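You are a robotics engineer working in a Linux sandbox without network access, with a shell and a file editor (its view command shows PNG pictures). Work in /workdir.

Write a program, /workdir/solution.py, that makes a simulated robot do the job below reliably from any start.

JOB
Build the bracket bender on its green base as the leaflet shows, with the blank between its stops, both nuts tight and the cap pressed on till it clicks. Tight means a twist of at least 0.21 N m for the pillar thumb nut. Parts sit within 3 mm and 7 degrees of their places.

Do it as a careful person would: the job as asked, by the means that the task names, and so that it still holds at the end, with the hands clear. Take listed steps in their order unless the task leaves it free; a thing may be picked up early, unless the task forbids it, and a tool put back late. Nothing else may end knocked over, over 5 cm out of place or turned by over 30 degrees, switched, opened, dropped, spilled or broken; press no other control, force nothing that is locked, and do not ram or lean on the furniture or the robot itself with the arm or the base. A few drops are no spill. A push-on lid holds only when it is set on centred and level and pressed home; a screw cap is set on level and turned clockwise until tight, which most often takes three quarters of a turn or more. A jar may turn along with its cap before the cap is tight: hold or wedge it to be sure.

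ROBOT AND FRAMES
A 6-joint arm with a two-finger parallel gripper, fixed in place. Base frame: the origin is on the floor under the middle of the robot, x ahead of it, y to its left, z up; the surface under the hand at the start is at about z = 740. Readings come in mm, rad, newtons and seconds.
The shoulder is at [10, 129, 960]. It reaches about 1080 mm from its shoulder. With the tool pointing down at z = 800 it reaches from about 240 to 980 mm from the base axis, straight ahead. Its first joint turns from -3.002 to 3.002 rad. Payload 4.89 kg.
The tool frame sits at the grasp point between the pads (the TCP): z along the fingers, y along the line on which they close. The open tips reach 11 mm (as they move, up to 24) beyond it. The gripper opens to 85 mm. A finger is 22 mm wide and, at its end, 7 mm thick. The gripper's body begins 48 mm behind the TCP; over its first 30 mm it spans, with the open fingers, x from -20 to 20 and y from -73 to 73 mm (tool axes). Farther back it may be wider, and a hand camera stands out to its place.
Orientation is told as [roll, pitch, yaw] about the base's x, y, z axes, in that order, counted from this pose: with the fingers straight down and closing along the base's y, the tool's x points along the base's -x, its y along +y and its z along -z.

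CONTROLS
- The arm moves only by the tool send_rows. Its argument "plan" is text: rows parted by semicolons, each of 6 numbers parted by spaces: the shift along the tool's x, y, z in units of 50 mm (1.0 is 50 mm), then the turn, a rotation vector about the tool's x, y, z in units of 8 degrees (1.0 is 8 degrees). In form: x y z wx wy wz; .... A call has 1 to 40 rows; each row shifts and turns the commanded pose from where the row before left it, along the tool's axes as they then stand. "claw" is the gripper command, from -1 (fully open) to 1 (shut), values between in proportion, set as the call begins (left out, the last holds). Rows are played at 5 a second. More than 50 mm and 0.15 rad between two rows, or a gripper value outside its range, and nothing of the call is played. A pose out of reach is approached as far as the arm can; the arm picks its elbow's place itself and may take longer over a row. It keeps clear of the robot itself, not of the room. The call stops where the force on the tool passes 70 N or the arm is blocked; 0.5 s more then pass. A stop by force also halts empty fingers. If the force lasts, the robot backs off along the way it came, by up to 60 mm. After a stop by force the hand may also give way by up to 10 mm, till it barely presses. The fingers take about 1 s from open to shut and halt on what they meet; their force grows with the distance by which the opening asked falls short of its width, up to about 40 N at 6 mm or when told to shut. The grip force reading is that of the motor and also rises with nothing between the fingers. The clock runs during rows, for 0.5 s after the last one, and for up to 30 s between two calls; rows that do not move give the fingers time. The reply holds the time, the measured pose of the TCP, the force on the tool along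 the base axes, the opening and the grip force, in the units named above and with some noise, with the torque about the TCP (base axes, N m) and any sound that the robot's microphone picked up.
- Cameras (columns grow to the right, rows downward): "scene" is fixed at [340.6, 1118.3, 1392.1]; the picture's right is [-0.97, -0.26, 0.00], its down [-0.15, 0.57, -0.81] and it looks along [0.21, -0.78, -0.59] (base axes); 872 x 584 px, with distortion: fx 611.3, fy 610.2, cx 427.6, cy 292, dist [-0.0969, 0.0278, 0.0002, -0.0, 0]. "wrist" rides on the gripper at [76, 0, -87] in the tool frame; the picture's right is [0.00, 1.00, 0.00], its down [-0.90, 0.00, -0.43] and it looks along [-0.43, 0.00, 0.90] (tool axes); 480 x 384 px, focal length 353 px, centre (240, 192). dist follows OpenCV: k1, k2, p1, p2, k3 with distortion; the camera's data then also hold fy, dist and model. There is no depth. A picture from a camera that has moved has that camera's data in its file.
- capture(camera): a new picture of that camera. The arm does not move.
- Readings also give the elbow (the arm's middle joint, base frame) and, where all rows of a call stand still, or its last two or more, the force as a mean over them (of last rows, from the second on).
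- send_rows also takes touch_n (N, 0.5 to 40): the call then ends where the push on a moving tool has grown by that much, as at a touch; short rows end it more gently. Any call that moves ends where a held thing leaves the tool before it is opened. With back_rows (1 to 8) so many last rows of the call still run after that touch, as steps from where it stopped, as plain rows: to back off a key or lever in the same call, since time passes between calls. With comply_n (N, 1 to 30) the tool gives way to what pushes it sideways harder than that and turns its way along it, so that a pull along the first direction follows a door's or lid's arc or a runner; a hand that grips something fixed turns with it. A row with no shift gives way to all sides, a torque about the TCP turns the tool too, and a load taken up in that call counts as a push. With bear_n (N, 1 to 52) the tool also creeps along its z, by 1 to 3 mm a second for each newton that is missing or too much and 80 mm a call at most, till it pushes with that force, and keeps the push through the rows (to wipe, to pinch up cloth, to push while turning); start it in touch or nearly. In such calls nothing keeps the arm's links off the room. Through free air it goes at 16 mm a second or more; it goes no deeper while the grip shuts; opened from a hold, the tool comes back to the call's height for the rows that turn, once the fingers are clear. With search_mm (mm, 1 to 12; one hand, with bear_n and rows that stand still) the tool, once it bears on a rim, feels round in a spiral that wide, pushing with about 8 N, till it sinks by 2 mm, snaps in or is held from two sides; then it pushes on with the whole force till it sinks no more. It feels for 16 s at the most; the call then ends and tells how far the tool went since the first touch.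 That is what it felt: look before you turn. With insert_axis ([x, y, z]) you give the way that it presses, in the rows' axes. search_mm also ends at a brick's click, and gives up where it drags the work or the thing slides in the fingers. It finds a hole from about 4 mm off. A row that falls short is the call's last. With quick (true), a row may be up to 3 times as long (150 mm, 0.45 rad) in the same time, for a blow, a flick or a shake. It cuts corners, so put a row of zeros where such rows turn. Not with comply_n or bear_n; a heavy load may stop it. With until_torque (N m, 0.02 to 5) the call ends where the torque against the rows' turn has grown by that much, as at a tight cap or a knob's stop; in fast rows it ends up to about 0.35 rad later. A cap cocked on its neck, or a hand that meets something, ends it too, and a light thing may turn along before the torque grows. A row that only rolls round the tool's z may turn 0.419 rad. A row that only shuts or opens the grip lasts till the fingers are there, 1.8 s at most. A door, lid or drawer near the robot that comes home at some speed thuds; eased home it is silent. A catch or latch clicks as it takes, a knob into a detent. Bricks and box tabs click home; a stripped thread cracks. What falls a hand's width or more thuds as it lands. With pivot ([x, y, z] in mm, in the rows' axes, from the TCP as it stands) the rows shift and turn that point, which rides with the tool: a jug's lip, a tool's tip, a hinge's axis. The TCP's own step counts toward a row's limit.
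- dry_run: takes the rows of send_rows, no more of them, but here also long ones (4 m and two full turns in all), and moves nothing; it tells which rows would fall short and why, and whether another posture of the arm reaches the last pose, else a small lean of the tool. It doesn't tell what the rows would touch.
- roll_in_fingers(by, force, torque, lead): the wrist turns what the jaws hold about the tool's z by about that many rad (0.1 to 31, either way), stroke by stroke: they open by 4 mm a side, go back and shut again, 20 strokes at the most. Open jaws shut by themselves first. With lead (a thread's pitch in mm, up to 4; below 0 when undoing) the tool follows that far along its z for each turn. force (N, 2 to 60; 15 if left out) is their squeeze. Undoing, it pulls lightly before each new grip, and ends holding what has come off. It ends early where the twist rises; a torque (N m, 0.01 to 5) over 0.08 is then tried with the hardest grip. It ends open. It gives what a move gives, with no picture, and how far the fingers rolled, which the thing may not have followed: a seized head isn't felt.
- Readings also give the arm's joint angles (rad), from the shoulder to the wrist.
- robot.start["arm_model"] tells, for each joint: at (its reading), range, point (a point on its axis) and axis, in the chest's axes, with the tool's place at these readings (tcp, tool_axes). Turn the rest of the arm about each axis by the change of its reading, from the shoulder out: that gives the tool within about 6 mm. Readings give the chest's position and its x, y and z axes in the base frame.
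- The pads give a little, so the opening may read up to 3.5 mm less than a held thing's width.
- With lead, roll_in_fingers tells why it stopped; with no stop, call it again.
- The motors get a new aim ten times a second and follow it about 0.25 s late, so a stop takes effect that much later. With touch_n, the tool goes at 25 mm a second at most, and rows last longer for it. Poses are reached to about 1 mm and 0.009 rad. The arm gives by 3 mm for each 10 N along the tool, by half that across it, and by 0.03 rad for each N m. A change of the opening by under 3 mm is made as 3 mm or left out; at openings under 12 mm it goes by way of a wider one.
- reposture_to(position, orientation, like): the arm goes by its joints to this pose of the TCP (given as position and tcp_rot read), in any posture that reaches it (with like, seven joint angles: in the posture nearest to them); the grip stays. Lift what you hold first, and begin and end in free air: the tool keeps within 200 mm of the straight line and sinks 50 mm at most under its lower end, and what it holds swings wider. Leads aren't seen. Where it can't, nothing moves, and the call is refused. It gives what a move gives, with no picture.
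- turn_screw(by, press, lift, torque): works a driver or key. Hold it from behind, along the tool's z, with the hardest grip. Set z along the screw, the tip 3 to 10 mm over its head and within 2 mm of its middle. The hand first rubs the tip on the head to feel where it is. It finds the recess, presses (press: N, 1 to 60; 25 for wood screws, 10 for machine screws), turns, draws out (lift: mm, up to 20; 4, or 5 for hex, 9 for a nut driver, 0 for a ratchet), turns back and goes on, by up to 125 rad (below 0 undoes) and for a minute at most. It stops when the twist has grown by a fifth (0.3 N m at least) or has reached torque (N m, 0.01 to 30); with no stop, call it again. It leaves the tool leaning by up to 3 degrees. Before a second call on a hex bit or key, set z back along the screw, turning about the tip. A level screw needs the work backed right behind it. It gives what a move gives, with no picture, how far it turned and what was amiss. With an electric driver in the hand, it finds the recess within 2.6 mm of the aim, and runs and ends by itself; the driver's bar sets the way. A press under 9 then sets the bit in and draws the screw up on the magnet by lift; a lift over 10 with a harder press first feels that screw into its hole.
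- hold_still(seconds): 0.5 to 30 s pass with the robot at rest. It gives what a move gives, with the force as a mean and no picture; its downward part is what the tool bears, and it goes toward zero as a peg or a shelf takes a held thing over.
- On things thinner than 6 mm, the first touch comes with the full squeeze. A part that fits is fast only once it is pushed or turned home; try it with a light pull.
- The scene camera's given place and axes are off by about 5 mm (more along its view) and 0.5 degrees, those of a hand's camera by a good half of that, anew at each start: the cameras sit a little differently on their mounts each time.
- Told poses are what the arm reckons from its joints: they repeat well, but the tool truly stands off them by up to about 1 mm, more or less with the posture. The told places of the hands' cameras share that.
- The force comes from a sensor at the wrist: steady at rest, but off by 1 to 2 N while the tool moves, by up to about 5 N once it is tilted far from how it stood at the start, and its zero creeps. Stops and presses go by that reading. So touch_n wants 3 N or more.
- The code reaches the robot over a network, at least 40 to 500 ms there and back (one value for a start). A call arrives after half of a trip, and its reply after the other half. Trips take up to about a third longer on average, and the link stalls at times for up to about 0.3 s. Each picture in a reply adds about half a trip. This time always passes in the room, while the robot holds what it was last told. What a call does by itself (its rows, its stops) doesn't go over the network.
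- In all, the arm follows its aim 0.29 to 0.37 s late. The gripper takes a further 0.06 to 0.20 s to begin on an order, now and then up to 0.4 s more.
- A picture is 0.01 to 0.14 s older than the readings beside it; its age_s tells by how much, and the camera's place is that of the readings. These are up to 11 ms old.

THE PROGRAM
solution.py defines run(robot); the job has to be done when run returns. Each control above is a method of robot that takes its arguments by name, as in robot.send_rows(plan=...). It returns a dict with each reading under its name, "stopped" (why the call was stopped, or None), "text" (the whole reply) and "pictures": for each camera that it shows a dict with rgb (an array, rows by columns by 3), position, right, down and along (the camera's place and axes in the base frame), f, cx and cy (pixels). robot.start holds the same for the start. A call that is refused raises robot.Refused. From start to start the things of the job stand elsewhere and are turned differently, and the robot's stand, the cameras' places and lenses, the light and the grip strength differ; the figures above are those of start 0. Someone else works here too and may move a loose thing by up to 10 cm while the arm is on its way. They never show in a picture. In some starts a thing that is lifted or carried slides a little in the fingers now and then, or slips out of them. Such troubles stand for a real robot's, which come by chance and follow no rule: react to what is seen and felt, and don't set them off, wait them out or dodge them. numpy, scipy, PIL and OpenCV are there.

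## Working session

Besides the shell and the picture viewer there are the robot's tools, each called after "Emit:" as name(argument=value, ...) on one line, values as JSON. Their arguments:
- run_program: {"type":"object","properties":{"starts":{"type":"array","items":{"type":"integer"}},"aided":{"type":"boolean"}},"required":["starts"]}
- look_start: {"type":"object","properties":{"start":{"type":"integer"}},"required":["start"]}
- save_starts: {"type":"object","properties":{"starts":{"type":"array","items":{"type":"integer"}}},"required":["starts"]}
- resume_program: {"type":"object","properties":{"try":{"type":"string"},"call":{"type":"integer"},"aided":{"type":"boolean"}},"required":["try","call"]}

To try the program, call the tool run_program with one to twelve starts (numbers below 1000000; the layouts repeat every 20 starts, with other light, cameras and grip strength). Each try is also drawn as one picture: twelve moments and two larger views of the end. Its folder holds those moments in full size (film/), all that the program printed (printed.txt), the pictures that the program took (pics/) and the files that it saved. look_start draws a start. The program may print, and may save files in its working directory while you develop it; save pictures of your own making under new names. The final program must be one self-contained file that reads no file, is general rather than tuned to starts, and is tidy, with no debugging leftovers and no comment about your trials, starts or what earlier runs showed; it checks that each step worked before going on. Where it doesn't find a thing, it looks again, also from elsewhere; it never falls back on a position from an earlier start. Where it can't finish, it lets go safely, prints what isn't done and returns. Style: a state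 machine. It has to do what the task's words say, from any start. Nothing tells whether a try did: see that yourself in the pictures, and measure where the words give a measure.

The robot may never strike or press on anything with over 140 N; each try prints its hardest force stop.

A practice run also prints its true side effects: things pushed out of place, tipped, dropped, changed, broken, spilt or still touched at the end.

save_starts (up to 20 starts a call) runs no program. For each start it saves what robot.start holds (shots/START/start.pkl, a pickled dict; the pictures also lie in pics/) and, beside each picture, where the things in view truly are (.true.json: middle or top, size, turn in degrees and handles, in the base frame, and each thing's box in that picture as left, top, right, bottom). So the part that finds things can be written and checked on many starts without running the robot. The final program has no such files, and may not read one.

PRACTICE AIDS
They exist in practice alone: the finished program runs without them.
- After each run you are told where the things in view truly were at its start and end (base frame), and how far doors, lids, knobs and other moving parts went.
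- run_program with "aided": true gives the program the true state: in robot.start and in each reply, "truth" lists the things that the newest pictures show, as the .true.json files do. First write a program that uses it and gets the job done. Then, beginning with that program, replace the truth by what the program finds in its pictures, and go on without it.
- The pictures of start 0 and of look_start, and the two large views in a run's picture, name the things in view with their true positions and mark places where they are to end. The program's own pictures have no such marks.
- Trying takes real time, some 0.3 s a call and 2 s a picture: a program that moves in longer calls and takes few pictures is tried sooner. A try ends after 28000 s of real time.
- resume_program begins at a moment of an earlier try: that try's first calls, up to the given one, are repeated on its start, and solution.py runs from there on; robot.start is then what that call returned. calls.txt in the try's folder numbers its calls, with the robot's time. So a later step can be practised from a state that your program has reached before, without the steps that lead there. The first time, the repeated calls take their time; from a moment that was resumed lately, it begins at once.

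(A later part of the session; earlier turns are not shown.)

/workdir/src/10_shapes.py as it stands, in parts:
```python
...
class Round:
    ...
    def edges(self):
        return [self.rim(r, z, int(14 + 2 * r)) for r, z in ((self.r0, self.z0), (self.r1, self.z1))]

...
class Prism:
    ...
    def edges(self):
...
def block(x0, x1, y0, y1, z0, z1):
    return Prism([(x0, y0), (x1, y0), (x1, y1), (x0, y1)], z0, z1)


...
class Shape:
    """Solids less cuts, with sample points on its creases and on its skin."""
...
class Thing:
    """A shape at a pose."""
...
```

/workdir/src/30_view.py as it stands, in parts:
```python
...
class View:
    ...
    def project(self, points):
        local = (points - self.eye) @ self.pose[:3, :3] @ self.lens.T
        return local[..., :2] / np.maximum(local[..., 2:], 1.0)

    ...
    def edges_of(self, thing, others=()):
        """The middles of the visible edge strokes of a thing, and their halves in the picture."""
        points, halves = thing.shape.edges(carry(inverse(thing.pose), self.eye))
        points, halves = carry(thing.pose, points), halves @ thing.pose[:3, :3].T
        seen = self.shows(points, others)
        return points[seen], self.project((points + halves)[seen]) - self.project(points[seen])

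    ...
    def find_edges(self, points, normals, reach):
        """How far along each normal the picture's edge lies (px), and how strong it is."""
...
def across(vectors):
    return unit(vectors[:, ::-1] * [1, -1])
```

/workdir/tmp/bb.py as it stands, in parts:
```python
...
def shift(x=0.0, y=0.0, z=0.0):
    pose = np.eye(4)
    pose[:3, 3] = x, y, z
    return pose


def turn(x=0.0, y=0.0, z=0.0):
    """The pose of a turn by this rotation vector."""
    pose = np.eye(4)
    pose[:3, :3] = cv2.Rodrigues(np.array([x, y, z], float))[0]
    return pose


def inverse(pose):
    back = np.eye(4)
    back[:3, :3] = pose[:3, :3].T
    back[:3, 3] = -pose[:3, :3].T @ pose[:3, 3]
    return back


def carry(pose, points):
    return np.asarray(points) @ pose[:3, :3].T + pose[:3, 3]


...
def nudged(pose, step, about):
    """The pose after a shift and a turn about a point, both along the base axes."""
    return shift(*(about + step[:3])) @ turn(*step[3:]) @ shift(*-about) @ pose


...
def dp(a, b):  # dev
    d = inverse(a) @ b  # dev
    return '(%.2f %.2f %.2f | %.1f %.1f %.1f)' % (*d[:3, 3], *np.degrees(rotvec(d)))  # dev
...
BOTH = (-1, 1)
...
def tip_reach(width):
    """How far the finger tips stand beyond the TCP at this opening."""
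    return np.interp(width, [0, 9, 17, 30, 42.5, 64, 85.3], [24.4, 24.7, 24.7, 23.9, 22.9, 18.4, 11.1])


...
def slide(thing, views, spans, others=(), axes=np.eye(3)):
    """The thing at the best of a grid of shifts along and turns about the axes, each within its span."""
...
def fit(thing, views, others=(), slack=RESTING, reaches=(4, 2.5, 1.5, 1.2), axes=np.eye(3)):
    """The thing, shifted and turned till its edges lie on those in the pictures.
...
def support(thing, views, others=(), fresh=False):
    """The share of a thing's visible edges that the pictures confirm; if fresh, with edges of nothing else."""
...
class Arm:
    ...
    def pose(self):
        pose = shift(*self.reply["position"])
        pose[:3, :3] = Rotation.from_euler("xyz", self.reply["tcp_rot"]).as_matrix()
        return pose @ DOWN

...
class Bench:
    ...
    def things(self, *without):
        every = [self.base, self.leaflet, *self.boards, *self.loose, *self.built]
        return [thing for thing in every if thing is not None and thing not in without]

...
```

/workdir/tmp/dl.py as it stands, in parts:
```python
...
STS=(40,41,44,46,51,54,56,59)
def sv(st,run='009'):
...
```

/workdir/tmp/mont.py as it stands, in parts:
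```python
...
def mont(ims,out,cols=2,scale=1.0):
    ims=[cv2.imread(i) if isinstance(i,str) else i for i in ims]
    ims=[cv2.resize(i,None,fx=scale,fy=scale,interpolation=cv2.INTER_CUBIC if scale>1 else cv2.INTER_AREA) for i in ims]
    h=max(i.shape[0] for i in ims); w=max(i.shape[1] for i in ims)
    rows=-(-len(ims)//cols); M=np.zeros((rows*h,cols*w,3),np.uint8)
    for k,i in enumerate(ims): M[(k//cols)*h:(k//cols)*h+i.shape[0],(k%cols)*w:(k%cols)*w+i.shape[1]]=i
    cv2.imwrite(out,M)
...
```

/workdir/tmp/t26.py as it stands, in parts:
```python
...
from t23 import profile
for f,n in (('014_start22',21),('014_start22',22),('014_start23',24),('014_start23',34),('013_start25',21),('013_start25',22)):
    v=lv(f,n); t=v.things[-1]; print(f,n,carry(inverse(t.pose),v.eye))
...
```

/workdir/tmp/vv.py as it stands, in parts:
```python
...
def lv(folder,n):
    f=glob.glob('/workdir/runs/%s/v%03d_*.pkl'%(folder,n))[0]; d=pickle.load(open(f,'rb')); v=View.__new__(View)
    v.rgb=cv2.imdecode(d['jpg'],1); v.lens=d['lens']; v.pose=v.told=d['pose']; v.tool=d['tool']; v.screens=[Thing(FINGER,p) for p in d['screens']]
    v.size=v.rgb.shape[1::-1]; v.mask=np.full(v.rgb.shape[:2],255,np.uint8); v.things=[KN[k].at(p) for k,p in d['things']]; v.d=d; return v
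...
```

View /workdir/tmp/a.png

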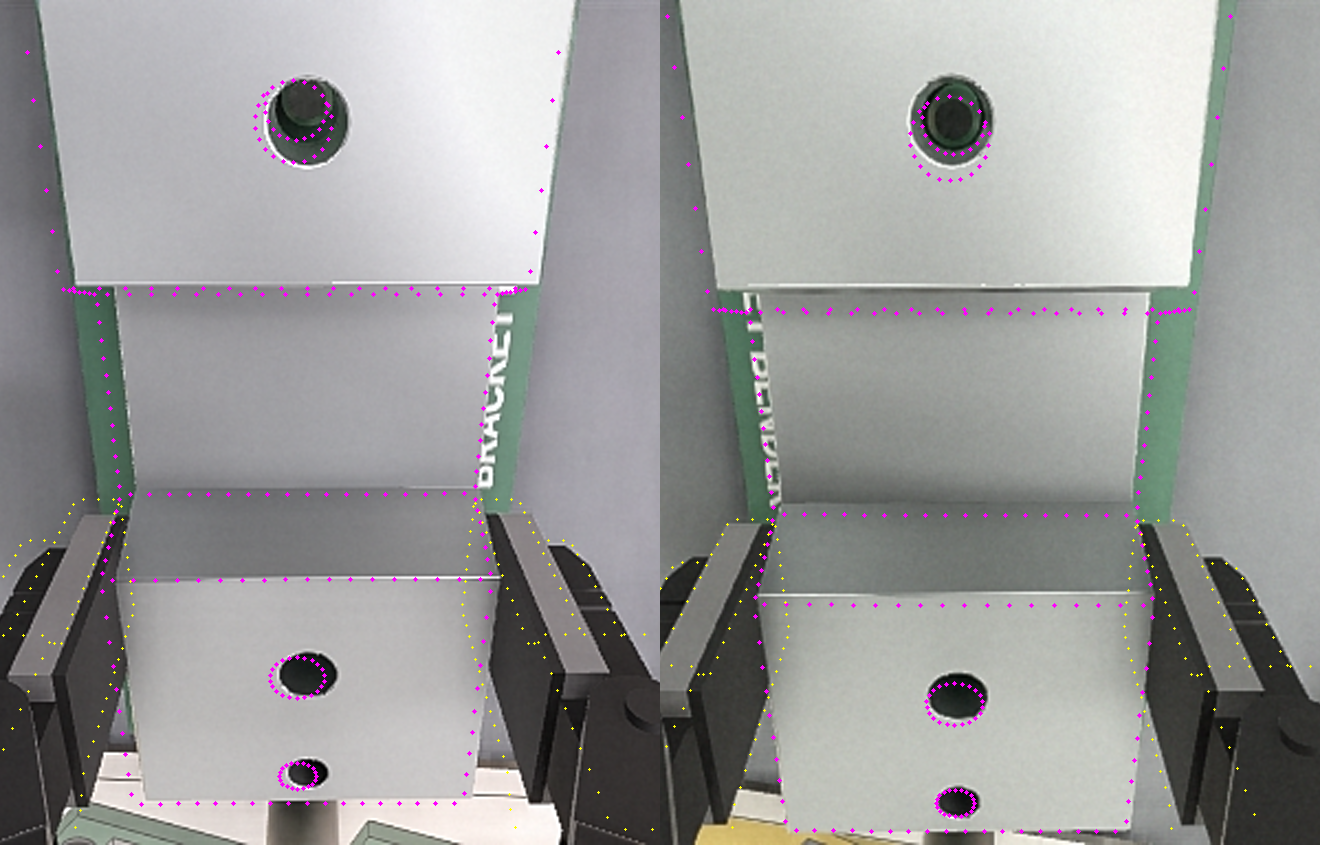

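```bash
cd /workdir/tmp; grep -H 'cal rms' ../runs/01[0-4]*/log.txt | cut -c9-; grep -E '^  load' ../runs/014_start22/log.txt | head -12; grep -E '^  aim' ../runs/014_start22/log.txt | head; cat > t21.py <<'E'
from vv import *
ims=[]
for f,n in (('014_start22',16),('013_start22',16),('014_start22',15),('013_start25',15)):
    v=lv(f,n); t=v.things[-1]; s=2.6
    im=cv2.resize(v.rgb[:,:,::-1],None,fx=s,fy=s,interpolation=cv2.INTER_CUBIC)
    for q in (v.project(v.edges_of(t)[0])+.5)*s-.5: cv2.circle(im,(int(round(q[0])),int(round(q[1]))),1,(255,0,255),-1)
    F=v.screens; v.screens=[]
    for g in F:
      for q in (v.project(v.edges_of(g)[0])+.5)*s-.5: cv2.circle(im,(int(round(q[0])),int(round(q[1]))),1,(0,255,255),-1)
    ims.append(im[int(200*s):, int(110*s):int(370*s)])
mont(ims,'a.png',2)
E
python t21.py
```

```text
010_start22/log.txt:cal rms 0.83 [-0.11  0.66  1.69] [-0.04  0.22  0.15] 7
010_start23/log.txt:cal rms 0.53 [-1.14 -1.35  1.93] [ 0.06 -0.21 -0.39] 7
013_start20/log.txt:cal rms 0.21 [-1.85  0.43  2.8 ] [-0.14  0.33  0.  ] 7
013_start22/log.txt:cal rms 0.30 [-0.37  0.5   1.64] [-0.02  0.27  0.18] 7
013_start23/log.txt:cal rms 0.52 [-1.63 -1.37  2.06] [ 0.08 -0.1  -0.28] 7
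013_start25/log.txt:cal rms 0.42 [ 1.55 -1.36  4.99] [ 0.05 -0.   -0.04] 7
013_start26/log.txt:cal rms 0.25 [-1.11 -4.02  2.59] [-0.21 -0.12  0.44] 7
013_start28/log.txt:cal rms 0.46 [-0.52 -0.78  1.75] [-0.33 -0.41  0.29] 7
014_start22/log.txt:cal rms 0.49 [0.29 0.19 1.66] [-0.12  0.12  0.04] 7
014_start23/log.txt:cal rms 0.56 [-1.32 -1.13  1.79] [ 0.14 -0.15 -0.13] 7
014_start28/log.txt:cal rms 0.34 [-1.04 -0.3   0.93] [-0.29 -0.3   0.4 ] 7
  load 0.45 [-0.06  0.12 -0.06] [-0.02  0.02  0.  ] 8.00
  load 0.50 [-1.79  0.17  2.7 ] [-0.05  3.91  0.  ] 8.00
  load 0.42 [-0.04  0.09 -0.03] [-0.01  0.    0.  ] 8.00
  load 0.48 [-3.96  0.18  8.89] [-0.08 -8.78 -0.01] 8.00
  load 0.26 [0.12 0.46 0.24] [ 0.04  0.26 -0.22] 56.00
  load 0.20 [-1.65  0.07 -2.36] [ 0.06  4.64 -0.31] 56.00
  load 0.48 [-0.1  -0.02 -0.02] [ 0.03 -0.03  0.  ] 8.00
  load 0.50 [ 0.72 -0.04 -1.09] [ 0.05  2.83 -0.  ] 8.00
  load 0.44 [ 0.13 -0.01  0.1 ] [-0.01 -0.03  0.  ] 7.60
  load 0.51 [-1.36 -0.02  2.57] [-0.01  0.77  0.  ] 7.60
  aim dowel (520.5 602.4 764.3) L0.0 Y0.5 0.72 (-0.14 -0.06 -0.00 | 0.0 -0.0 0.0)
  aim dowel (648.1 654.4 764.1) L0.0 Y-0.6 0.73 (0.14 0.20 -0.00 | -0.0 -0.0 0.0)
  aim die (663.1 558.1 761.4) L0.0 Y-83.8 0.47 (0.13 -0.28 -0.01 | -0.0 -0.0 0.1)
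  aim stop (528.2 485.9 763.5) L0.0 Y-0.0 0.62 (0.13 0.00 -0.00 | -0.0 -0.0 0.0)
  aim stop (524.8 515.5 764.4) L0.0 Y-84.7 0.75 (0.08 -0.16 -0.00 | 0.0 0.0 0.0)
```

View /workdir/tmp/a.png

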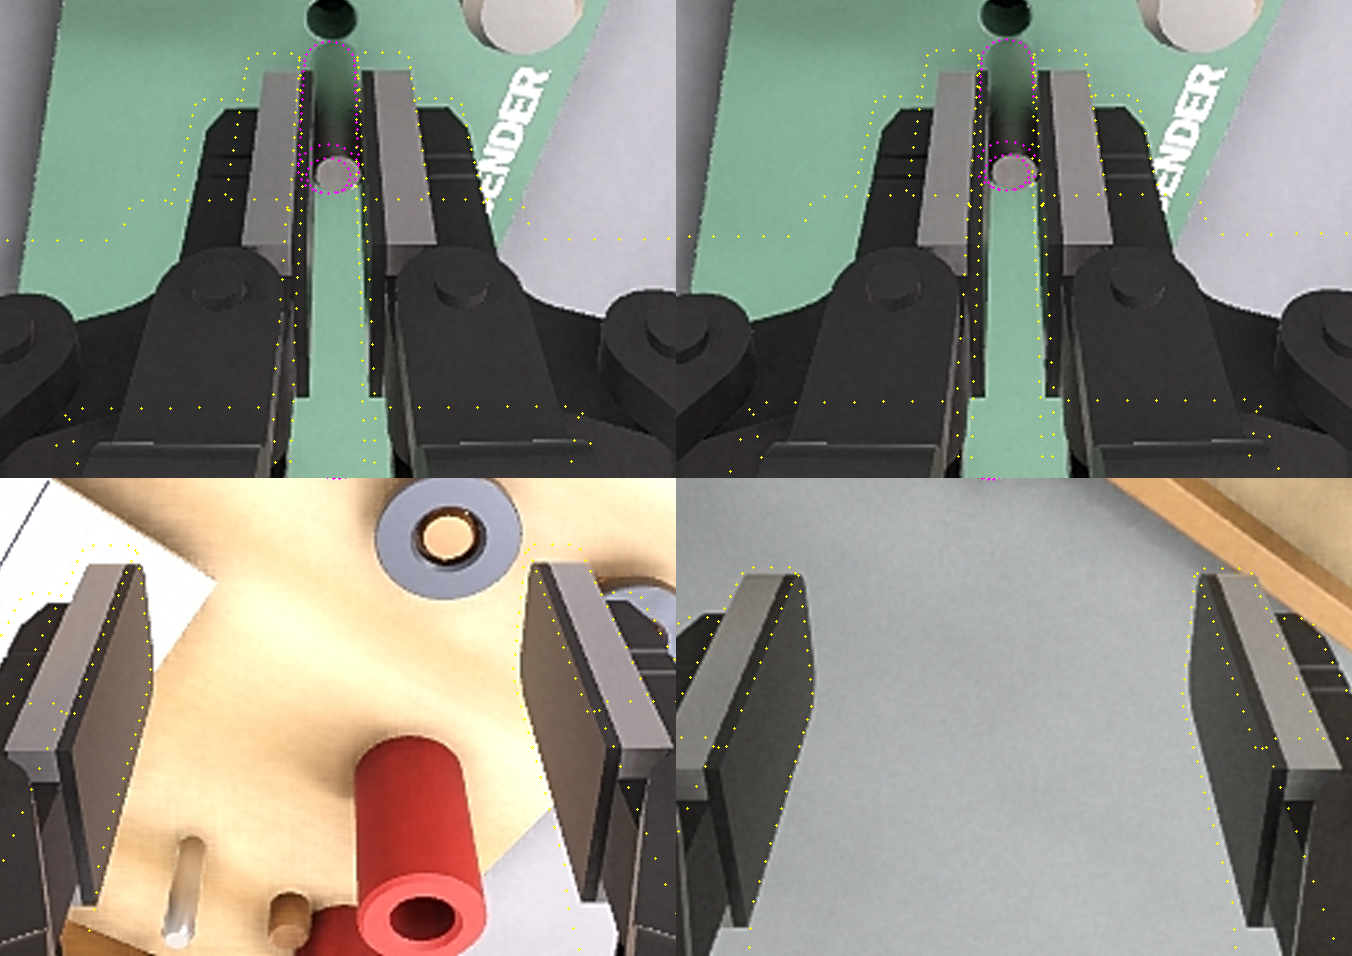

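```bash
cd /workdir/tmp; cat > t27.py <<'E'
from vv import *
ims=[]
for f in ('014_start22','013_start25'):
    V=[lv(f,n) for n in range(1,7)]; v=V[0]; s=4
    rgb=np.mean([x.rgb for x in V],0).astype(np.uint8)
    im=cv2.resize(rgb[:,:,::-1],None,fx=s,fy=s,interpolation=cv2.INTER_CUBIC)
    F=v.screens; v.screens=[]
    for g in F:
      pad=Thing(Shape([block(-11,11,0,1.5,-37.5,0),block(-11,11,1.5,7,-37.5,0)]),g.pose)
      for q in (v.project(v.edges_of(pad)[0])+.5)*s-.5: cv2.circle(im,(int(round(q[0])),int(round(q[1]))),1,(0,255,255),-1)
    ims.append(im[int(230*s):, :int(150*s)])
mont(ims,'a.png',2)
E
python t27.py
```

```text
(no output)
```

View /workdir/tmp/a.png

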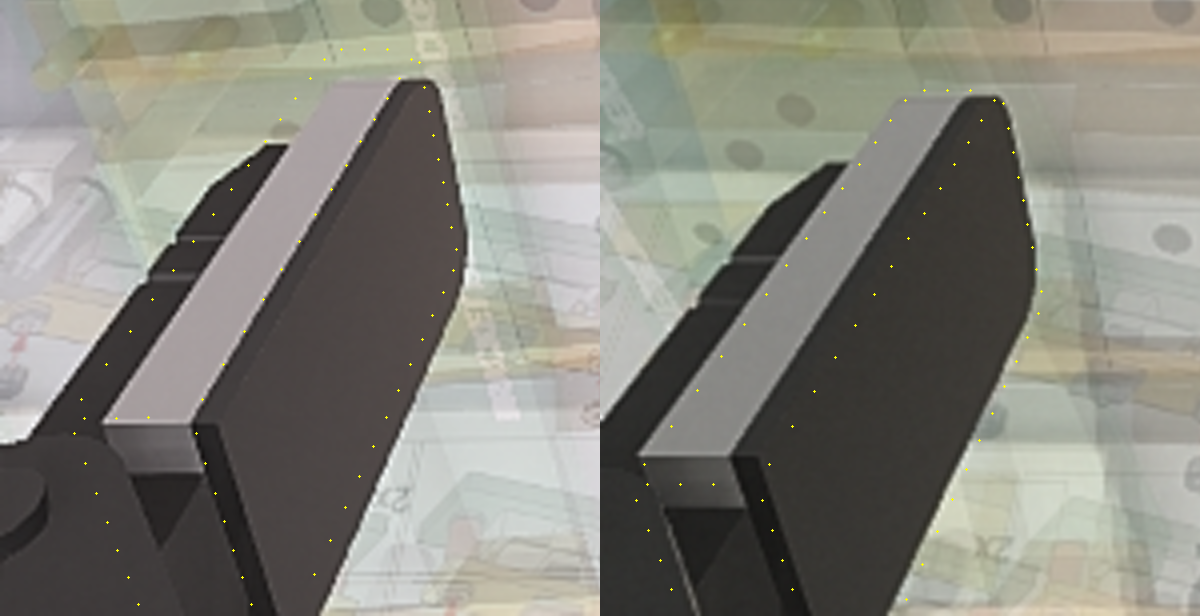

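```bash
cd /workdir/tmp; cat > t28.py <<'E'
from vv import *
def pads(w,th=6.7,ru=1.5,L=37.5,hw=11,tip=None):
    z=tip_reach(w) if tip is None else tip
    S=[]
    for s in (1,-1):
        for a,b,h in ((0,ru,hw),(ru,th,hw)):
            y=sorted([s*(w/2+a),s*(w/2+b)]); S.append(block(-h,h,*y,z-L,z))
    sh=Shape(S); 
    # keep the edges of the side face that looks at the camera
    P,T=map(np.vstack,zip(*(e for p in S for e in p.edges())))
    k=(P[:,0]>hw-.01)&(abs(P[:,1])>w/2+ru-.01)
    sh.edges=lambda eye:(P[k],T[k]); return sh
for f in ('010_start22','013_start22','014_start22','010_start23','013_start23','014_start23','013_start25','013_start26','013_start28','014_start28','013_start20'):
    try: V=[lv(f,n) for n in range(1,7)]
    except Exception as e: continue
    v=V[0]; v.rgb=np.mean([x.rgb for x in V],0).astype(np.uint8); v.screens=[]
    t=Thing(pads(85.3),v.tool); ax=v.tool[:3,:3]
    s=fit(slide(t,[v],(4,3,4,0,0,0),axes=ax),[v],slack=(5,5,5,1e-4,1e-4,1e-4),axes=ax,reaches=(3,2,1.5,1.2))
    s2=fit(s,[v],slack=(5,5,5,.05,.05,.05),axes=ax,reaches=(2,1.5,1.2))
    def sup(s):
        p,h=v.edges_of(s); m,st=v.find_edges(p,across(h),1.6); return np.mean((st>.08)&(abs(m)<.7))
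    print(f,v.lens[0,0],v.lens[:2,2],dp(v.tool,s.pose),round(sup(s),2),dp(v.tool,s2.pose),round(sup(s2),2), carry(inverse(v.tool),v.eye))
E
python t28.py
```

```text
010_start22 352.6 [239.5 191.5] (-0.62 1.27 -3.67 | 0.0 0.0 -0.0) 0.9 (-0.61 1.22 -3.66 | 0.1 0.1 -0.1) 0.9 [ 74.612   0.787 -85.456]
013_start22 352.6 [239.5 191.5] (-0.35 1.07 -3.53 | 0.0 -0.0 -0.0) 0.89 (-0.35 1.05 -3.55 | 0.0 -0.0 -0.0) 0.89 [ 74.985   0.59  -85.232]
014_start22 352.6 [239.5 191.5] (-0.16 1.57 -3.66 | 0.0 0.0 -0.0) 0.87 (-0.15 1.58 -3.56 | 0.2 0.1 0.1) 0.87 [ 75.246   1.132 -85.111]
010_start23 352.6 [239.5 191.5] (-1.22 0.05 -4.43 | 0.0 -0.0 -0.0) 0.9 (-1.27 -0.02 -4.36 | 0.2 -0.3 -0.1) 0.91 [ 75.422  -1.288 -84.603]
013_start23 352.6 [239.5 191.5] (-1.12 -0.36 -4.26 | -0.0 -0.0 0.0) 0.88 (-1.16 -0.39 -4.25 | -0.1 -0.3 -0.1) 0.89 [ 75.489  -1.954 -84.471]
014_start23 352.6 [239.5 191.5] (-1.22 -0.33 -4.24 | -0.0 -0.0 0.0) 0.86 (-1.26 -0.29 -4.36 | -0.0 -0.3 0.1) 0.9 [ 75.381  -1.356 -84.653]
013_start25 352.6 [239.5 191.5] (1.63 0.20 -2.77 | 0.0 -0.0 -0.0) 0.85 (1.61 0.15 -2.78 | 0.1 -0.1 -0.1) 0.89 [ 76.326   1.917 -81.861]
013_start26 352.6 [239.5 191.5] (0.97 -0.77 -3.30 | -0.0 -0.0 0.0) 0.84 (0.88 -0.68 -3.40 | -0.1 -0.6 0.2) 0.89 [ 79.594  -1.815 -82.878]
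013_start28 352.6 [239.5 191.5] (0.18 0.97 -2.25 | 0.0 -0.0 0.0) 0.75 (0.13 1.03 -2.34 | 0.1 -0.3 0.2) 0.79 [ 76.426   0.363 -84.834]
014_start28 352.6 [239.5 191.5] (0.06 0.59 -3.45 | 0.0 -0.0 -0.0) 0.75 (0.04 0.68 -3.19 | -0.0 -0.2 0.3) 0.82 [ 76.171  -0.155 -85.832]
013_start20 352.6 [239.5 191.5] (0.08 -0.59 -3.21 | 0.0 -0.0 -0.0) 0.89 (0.07 -0.60 -3.22 | 0.1 -0.1 0.0) 0.9 [ 75.027  -2.738 -84.312]
```

```bash
cd /workdir/tmp; grep -h '  base base' ../runs/01[034]*/log.txt | awk '{print $NF}' | tr '\n' ' '; cat > t29.py <<'E'
from vv import *
import bb
def padsides(a=44.15,b=49.35,z0=-29.9,z1=7.6): return Shape([block(10.7,11,*sorted((s*a,s*b)),z0,z1) for s in BOTH])
for st in STS:
    V,base,d=sv(st); views=V['cal']
    for v in views: v.pose=v.told
    seen=[]
    for view in views:
        g=fit(slide(base,[view],(10,10,0,0,0,.03)),[view],slack=(20,20,20,.05,.05,.1))
        p=view.edges_of(g)[0][::3]; seen.append((view,carry(inverse(g.pose),p),view.project(p)))
    import copy; v=copy.copy(views[0]); v.rgb=np.mean([x.rgb for x in views],0).astype(np.uint8); v.screens=[]
    ax=v.tool[:3,:3]; t=Thing(padsides(),v.tool)
    s=fit(slide(t,[v],(6,6,6,0,0,0),axes=ax),[v],slack=(9,9,9,.01,.01,.01),axes=ax,reaches=(3,2,1.5,1.2))
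    p=v.edges_of(s)[0]; pad=(carry(v.tool@inverse(s.pose),p),v.project(p))
    out=[]
    for w in (0,1):
        def misses(x):
            c=shift(*x[:3])@turn(*x[3:6]); pose=nudged(base.pose,x[6:],base.pose[:3,3])
            f=[x/[3,3,3,.008,.008,.008,20,20,3,.002,.002,.1]]; v.pose=v.told@c; f.append(w*(v.project(pad[0])-pad[1]).ravel())
            for view,points,pixels in seen:
                view.pose=view.told@c; f.append(.3*(view.project(carry(pose,points))-pixels).ravel())
            return np.concatenate(f)
        r=least_squares(misses,np.zeros(12),loss='soft_l1',x_scale='jac')
        out.append('rms %.2f t %s r %s z %.1f'%(np.sqrt(np.mean(r.fun[12+2*len(p):]**2))/.3,np.round(r.x[:3],1),np.round(np.degrees(r.x[3:6]),2),base.pose[2,3]+r.x[8]-18))
    print(st,round(support(s,[v]),2),*out,sep=' | ')
E
python t29.py
```

```text
740.14 740.29 740.43 740.14 739.86 739.07 740.01 739.12 740.18 740.21 740.06 40 | 0.14 | rms 0.47 t [ 1.7 -0.1  3.2] r [-0.19 -0.28 -0.14] z 739.3 | rms 0.65 t [ 2.3 -1.9  3.1] r [-0.6  -0.41 -0.04] z 739.3
41 | 0.29 | rms 0.53 t [ 1.1  2.9 -0.8] r [-0.    0.38 -0.61] z 740.3 | rms 0.82 t [ 3.8  3.6 -0.5] r [ 0.17 -0.23  0.08] z 740.2
44 | 0.2 | rms 0.90 t [1.  1.2 2.3] r [ 0.23 -0.22 -0.62] z 739.7 | rms 1.02 t [1.3 1.1 3.7] r [ 0.28 -0.31  0.18] z 738.7
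46 | 0.14 | rms 0.26 t [-3.6 -0.9  0.3] r [-0.01 -0.17  0.05] z 740.3 | rms 0.36 t [-2.7 -1.   0.7] r [ 0.   -0.36 -0.07] z 739.9
51 | 0.31 | rms 1.40 t [-3.5 -2.7 -4.1] r [-0.26  0.23  0.75] z 742.1 | rms 1.57 t [-4.7 -1.6 -6.6] r [-0.22  0.52 -0.09] z 744.2
54 | 0.31 | rms 0.58 t [ 1.2  0.7 -2.4] r [ 0.02 -0.1  -0.31] z 741.1 | rms 1.18 t [ 0.9  2.7 -5.7] r [ 0.19 -0.05  0.03] z 743.9
56 | 0.09 | rms 0.56 t [ 0.8 -3.4 -1.4] r [ 0.43  0.11 -0.66] z 739.4 | rms 1.27 t [-1.3 -1.7 -4.5] r [ 0.53  0.55 -0.15] z 742.0
59 | 0.18 | rms 1.01 t [-1.  -0.2  4.1] r [-0.04 -0.14 -1.08] z 738.2 | rms 1.16 t [-0.1  0.2  5.6] r [ 0.14 -0.38  0.07] z 737.1
```

```bash
cd /workdir/tmp; cat > t28.py <<'E'
from vv import *
def padsides(a=44.15,b=49.35,z0=-29.9,z1=7.6): return Shape([block(10.7,11,*sorted((s*a,s*b)),z0,z1) for s in BOTH])
VS=[]
for f in ('010_start22','014_start22','010_start23','013_start25','013_start26','013_start28','014_start28','013_start20'):
    V=[lv(f,n) for n in range(1,7)]
    v=V[0]; v.rgb=np.mean([x.rgb for x in V],0).astype(np.uint8); v.screens=[]; VS.append(v)
def go(sh,show=False):
    S=[];O=[]
    for v in VS:
        t=Thing(sh,v.tool); ax=v.tool[:3,:3]
        s=fit(slide(t,[v],(4,4,4,0,0,0),axes=ax),[v],slack=(5,5,5,1e-4,1e-4,.01),axes=ax,reaches=(3,2,1.5,1.2)); S.append(support(s,[v])); O.append((inverse(v.tool)@s.pose)[:3,3])
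        if show: print(dp(v.tool,s.pose),round(S[-1],2),len(sh.points),len(v.edges_of(s)[0]))
    return np.mean(S),np.mean(O,0)
print(go(padsides(),1))
for kw in (dict(b=49),dict(b=49.7),dict(z1=9),dict(z1=10.5),dict(z1=6),dict(z0=-28.5),dict(z0=-31)): print(kw,go(padsides(**kw)))
E
python t28.py
```

```text
(-0.49 1.22 3.26 | 0.0 -0.0 -0.1) 0.8 128 122
(-0.05 1.46 3.48 | 0.0 -0.0 -0.3) 0.79 128 122
(-1.07 -0.03 -0.84 | 0.0 -0.0 -0.2) 0.76 128 128
(1.77 0.15 -0.49 | 0.0 -0.0 -0.1) 0.73 128 124
(1.18 -0.66 3.44 | -0.0 -0.0 0.4) 0.71 128 128
(0.40 1.01 4.57 | 0.0 -0.0 0.1) 0.7 128 124
(0.28 0.69 3.68 | -0.0 -0.0 0.3) 0.72 128 123
(0.22 -0.64 3.62 | 0.0 -0.0 -0.1) 0.8 128 123
(np.float64(0.7512900428818956), array([0.282, 0.4  , 2.589]))
{'b': 49} (np.float64(0.6126583439098785), array([0.441, 0.408, 2.301]))
{'b': 49.7} (np.float64(0.6826962848594715), array([0.083, 0.4  , 2.158]))
{'z1': 9} (np.float64(0.7142252709294501), array([0.292, 0.401, 2.348]))
{'z1': 10.5} (np.float64(0.7259649839799318), array([0.286, 0.401, 1.915]))
{'z1': 6} (np.float64(0.7543015144465677), array([0.273, 0.382, 3.034]))
{'z0': -28.5} (np.float64(0.7407748281122534), array([0.285, 0.404, 1.699]))
{'z0': -31} (np.float64(0.7128976518424953), array([0.287, 0.4  , 2.429]))
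```

```bash
cd /workdir/tmp; sed -i 's/z0=-29.9,z1=7.6/z0=-26.4,z1=7.6/; s/^for kw in .*/for kw in (dict(b=49.2),dict(b=49.5),dict(z1=8.2),dict(z1=7),dict(z1=6.5)): print(kw,go(padsides(**kw)))/' t28.py; python t28.py
```

```text
(-0.49 1.20 -0.19 | 0.0 0.0 -0.1) 0.87 120 120
(-0.03 1.52 0.15 | 0.0 -0.0 -0.1) 0.85 120 120
(-1.06 -0.02 -1.00 | 0.0 -0.0 -0.2) 0.84 120 120
(1.78 0.12 0.65 | 0.0 -0.0 -0.2) 0.84 120 120
(1.18 -0.67 -0.08 | -0.0 -0.0 0.3) 0.8 120 120
(0.40 1.01 1.07 | 0.0 -0.0 0.1) 0.78 120 120
(0.30 0.68 0.20 | -0.0 -0.0 0.3) 0.79 120 120
(0.24 -0.62 0.16 | 0.0 -0.0 -0.1) 0.85 120 120
(np.float64(0.8263146971131123), array([0.291, 0.403, 0.121]))
{'b': 49.2} (np.float64(0.7852612018440441), array([0.382, 0.395, 0.016]))
{'b': 49.5} (np.float64(0.823125493948397), array([0.195, 0.398, 0.189]))
{'z1': 8.2} (np.float64(0.8036952977658677), array([0.278, 0.399, 0.043]))
{'z1': 7} (np.float64(0.807927111244878), array([0.298, 0.402, 0.175]))
{'z1': 6.5} (np.float64(0.7860543765399618), array([0.302, 0.399, 0.135]))
```

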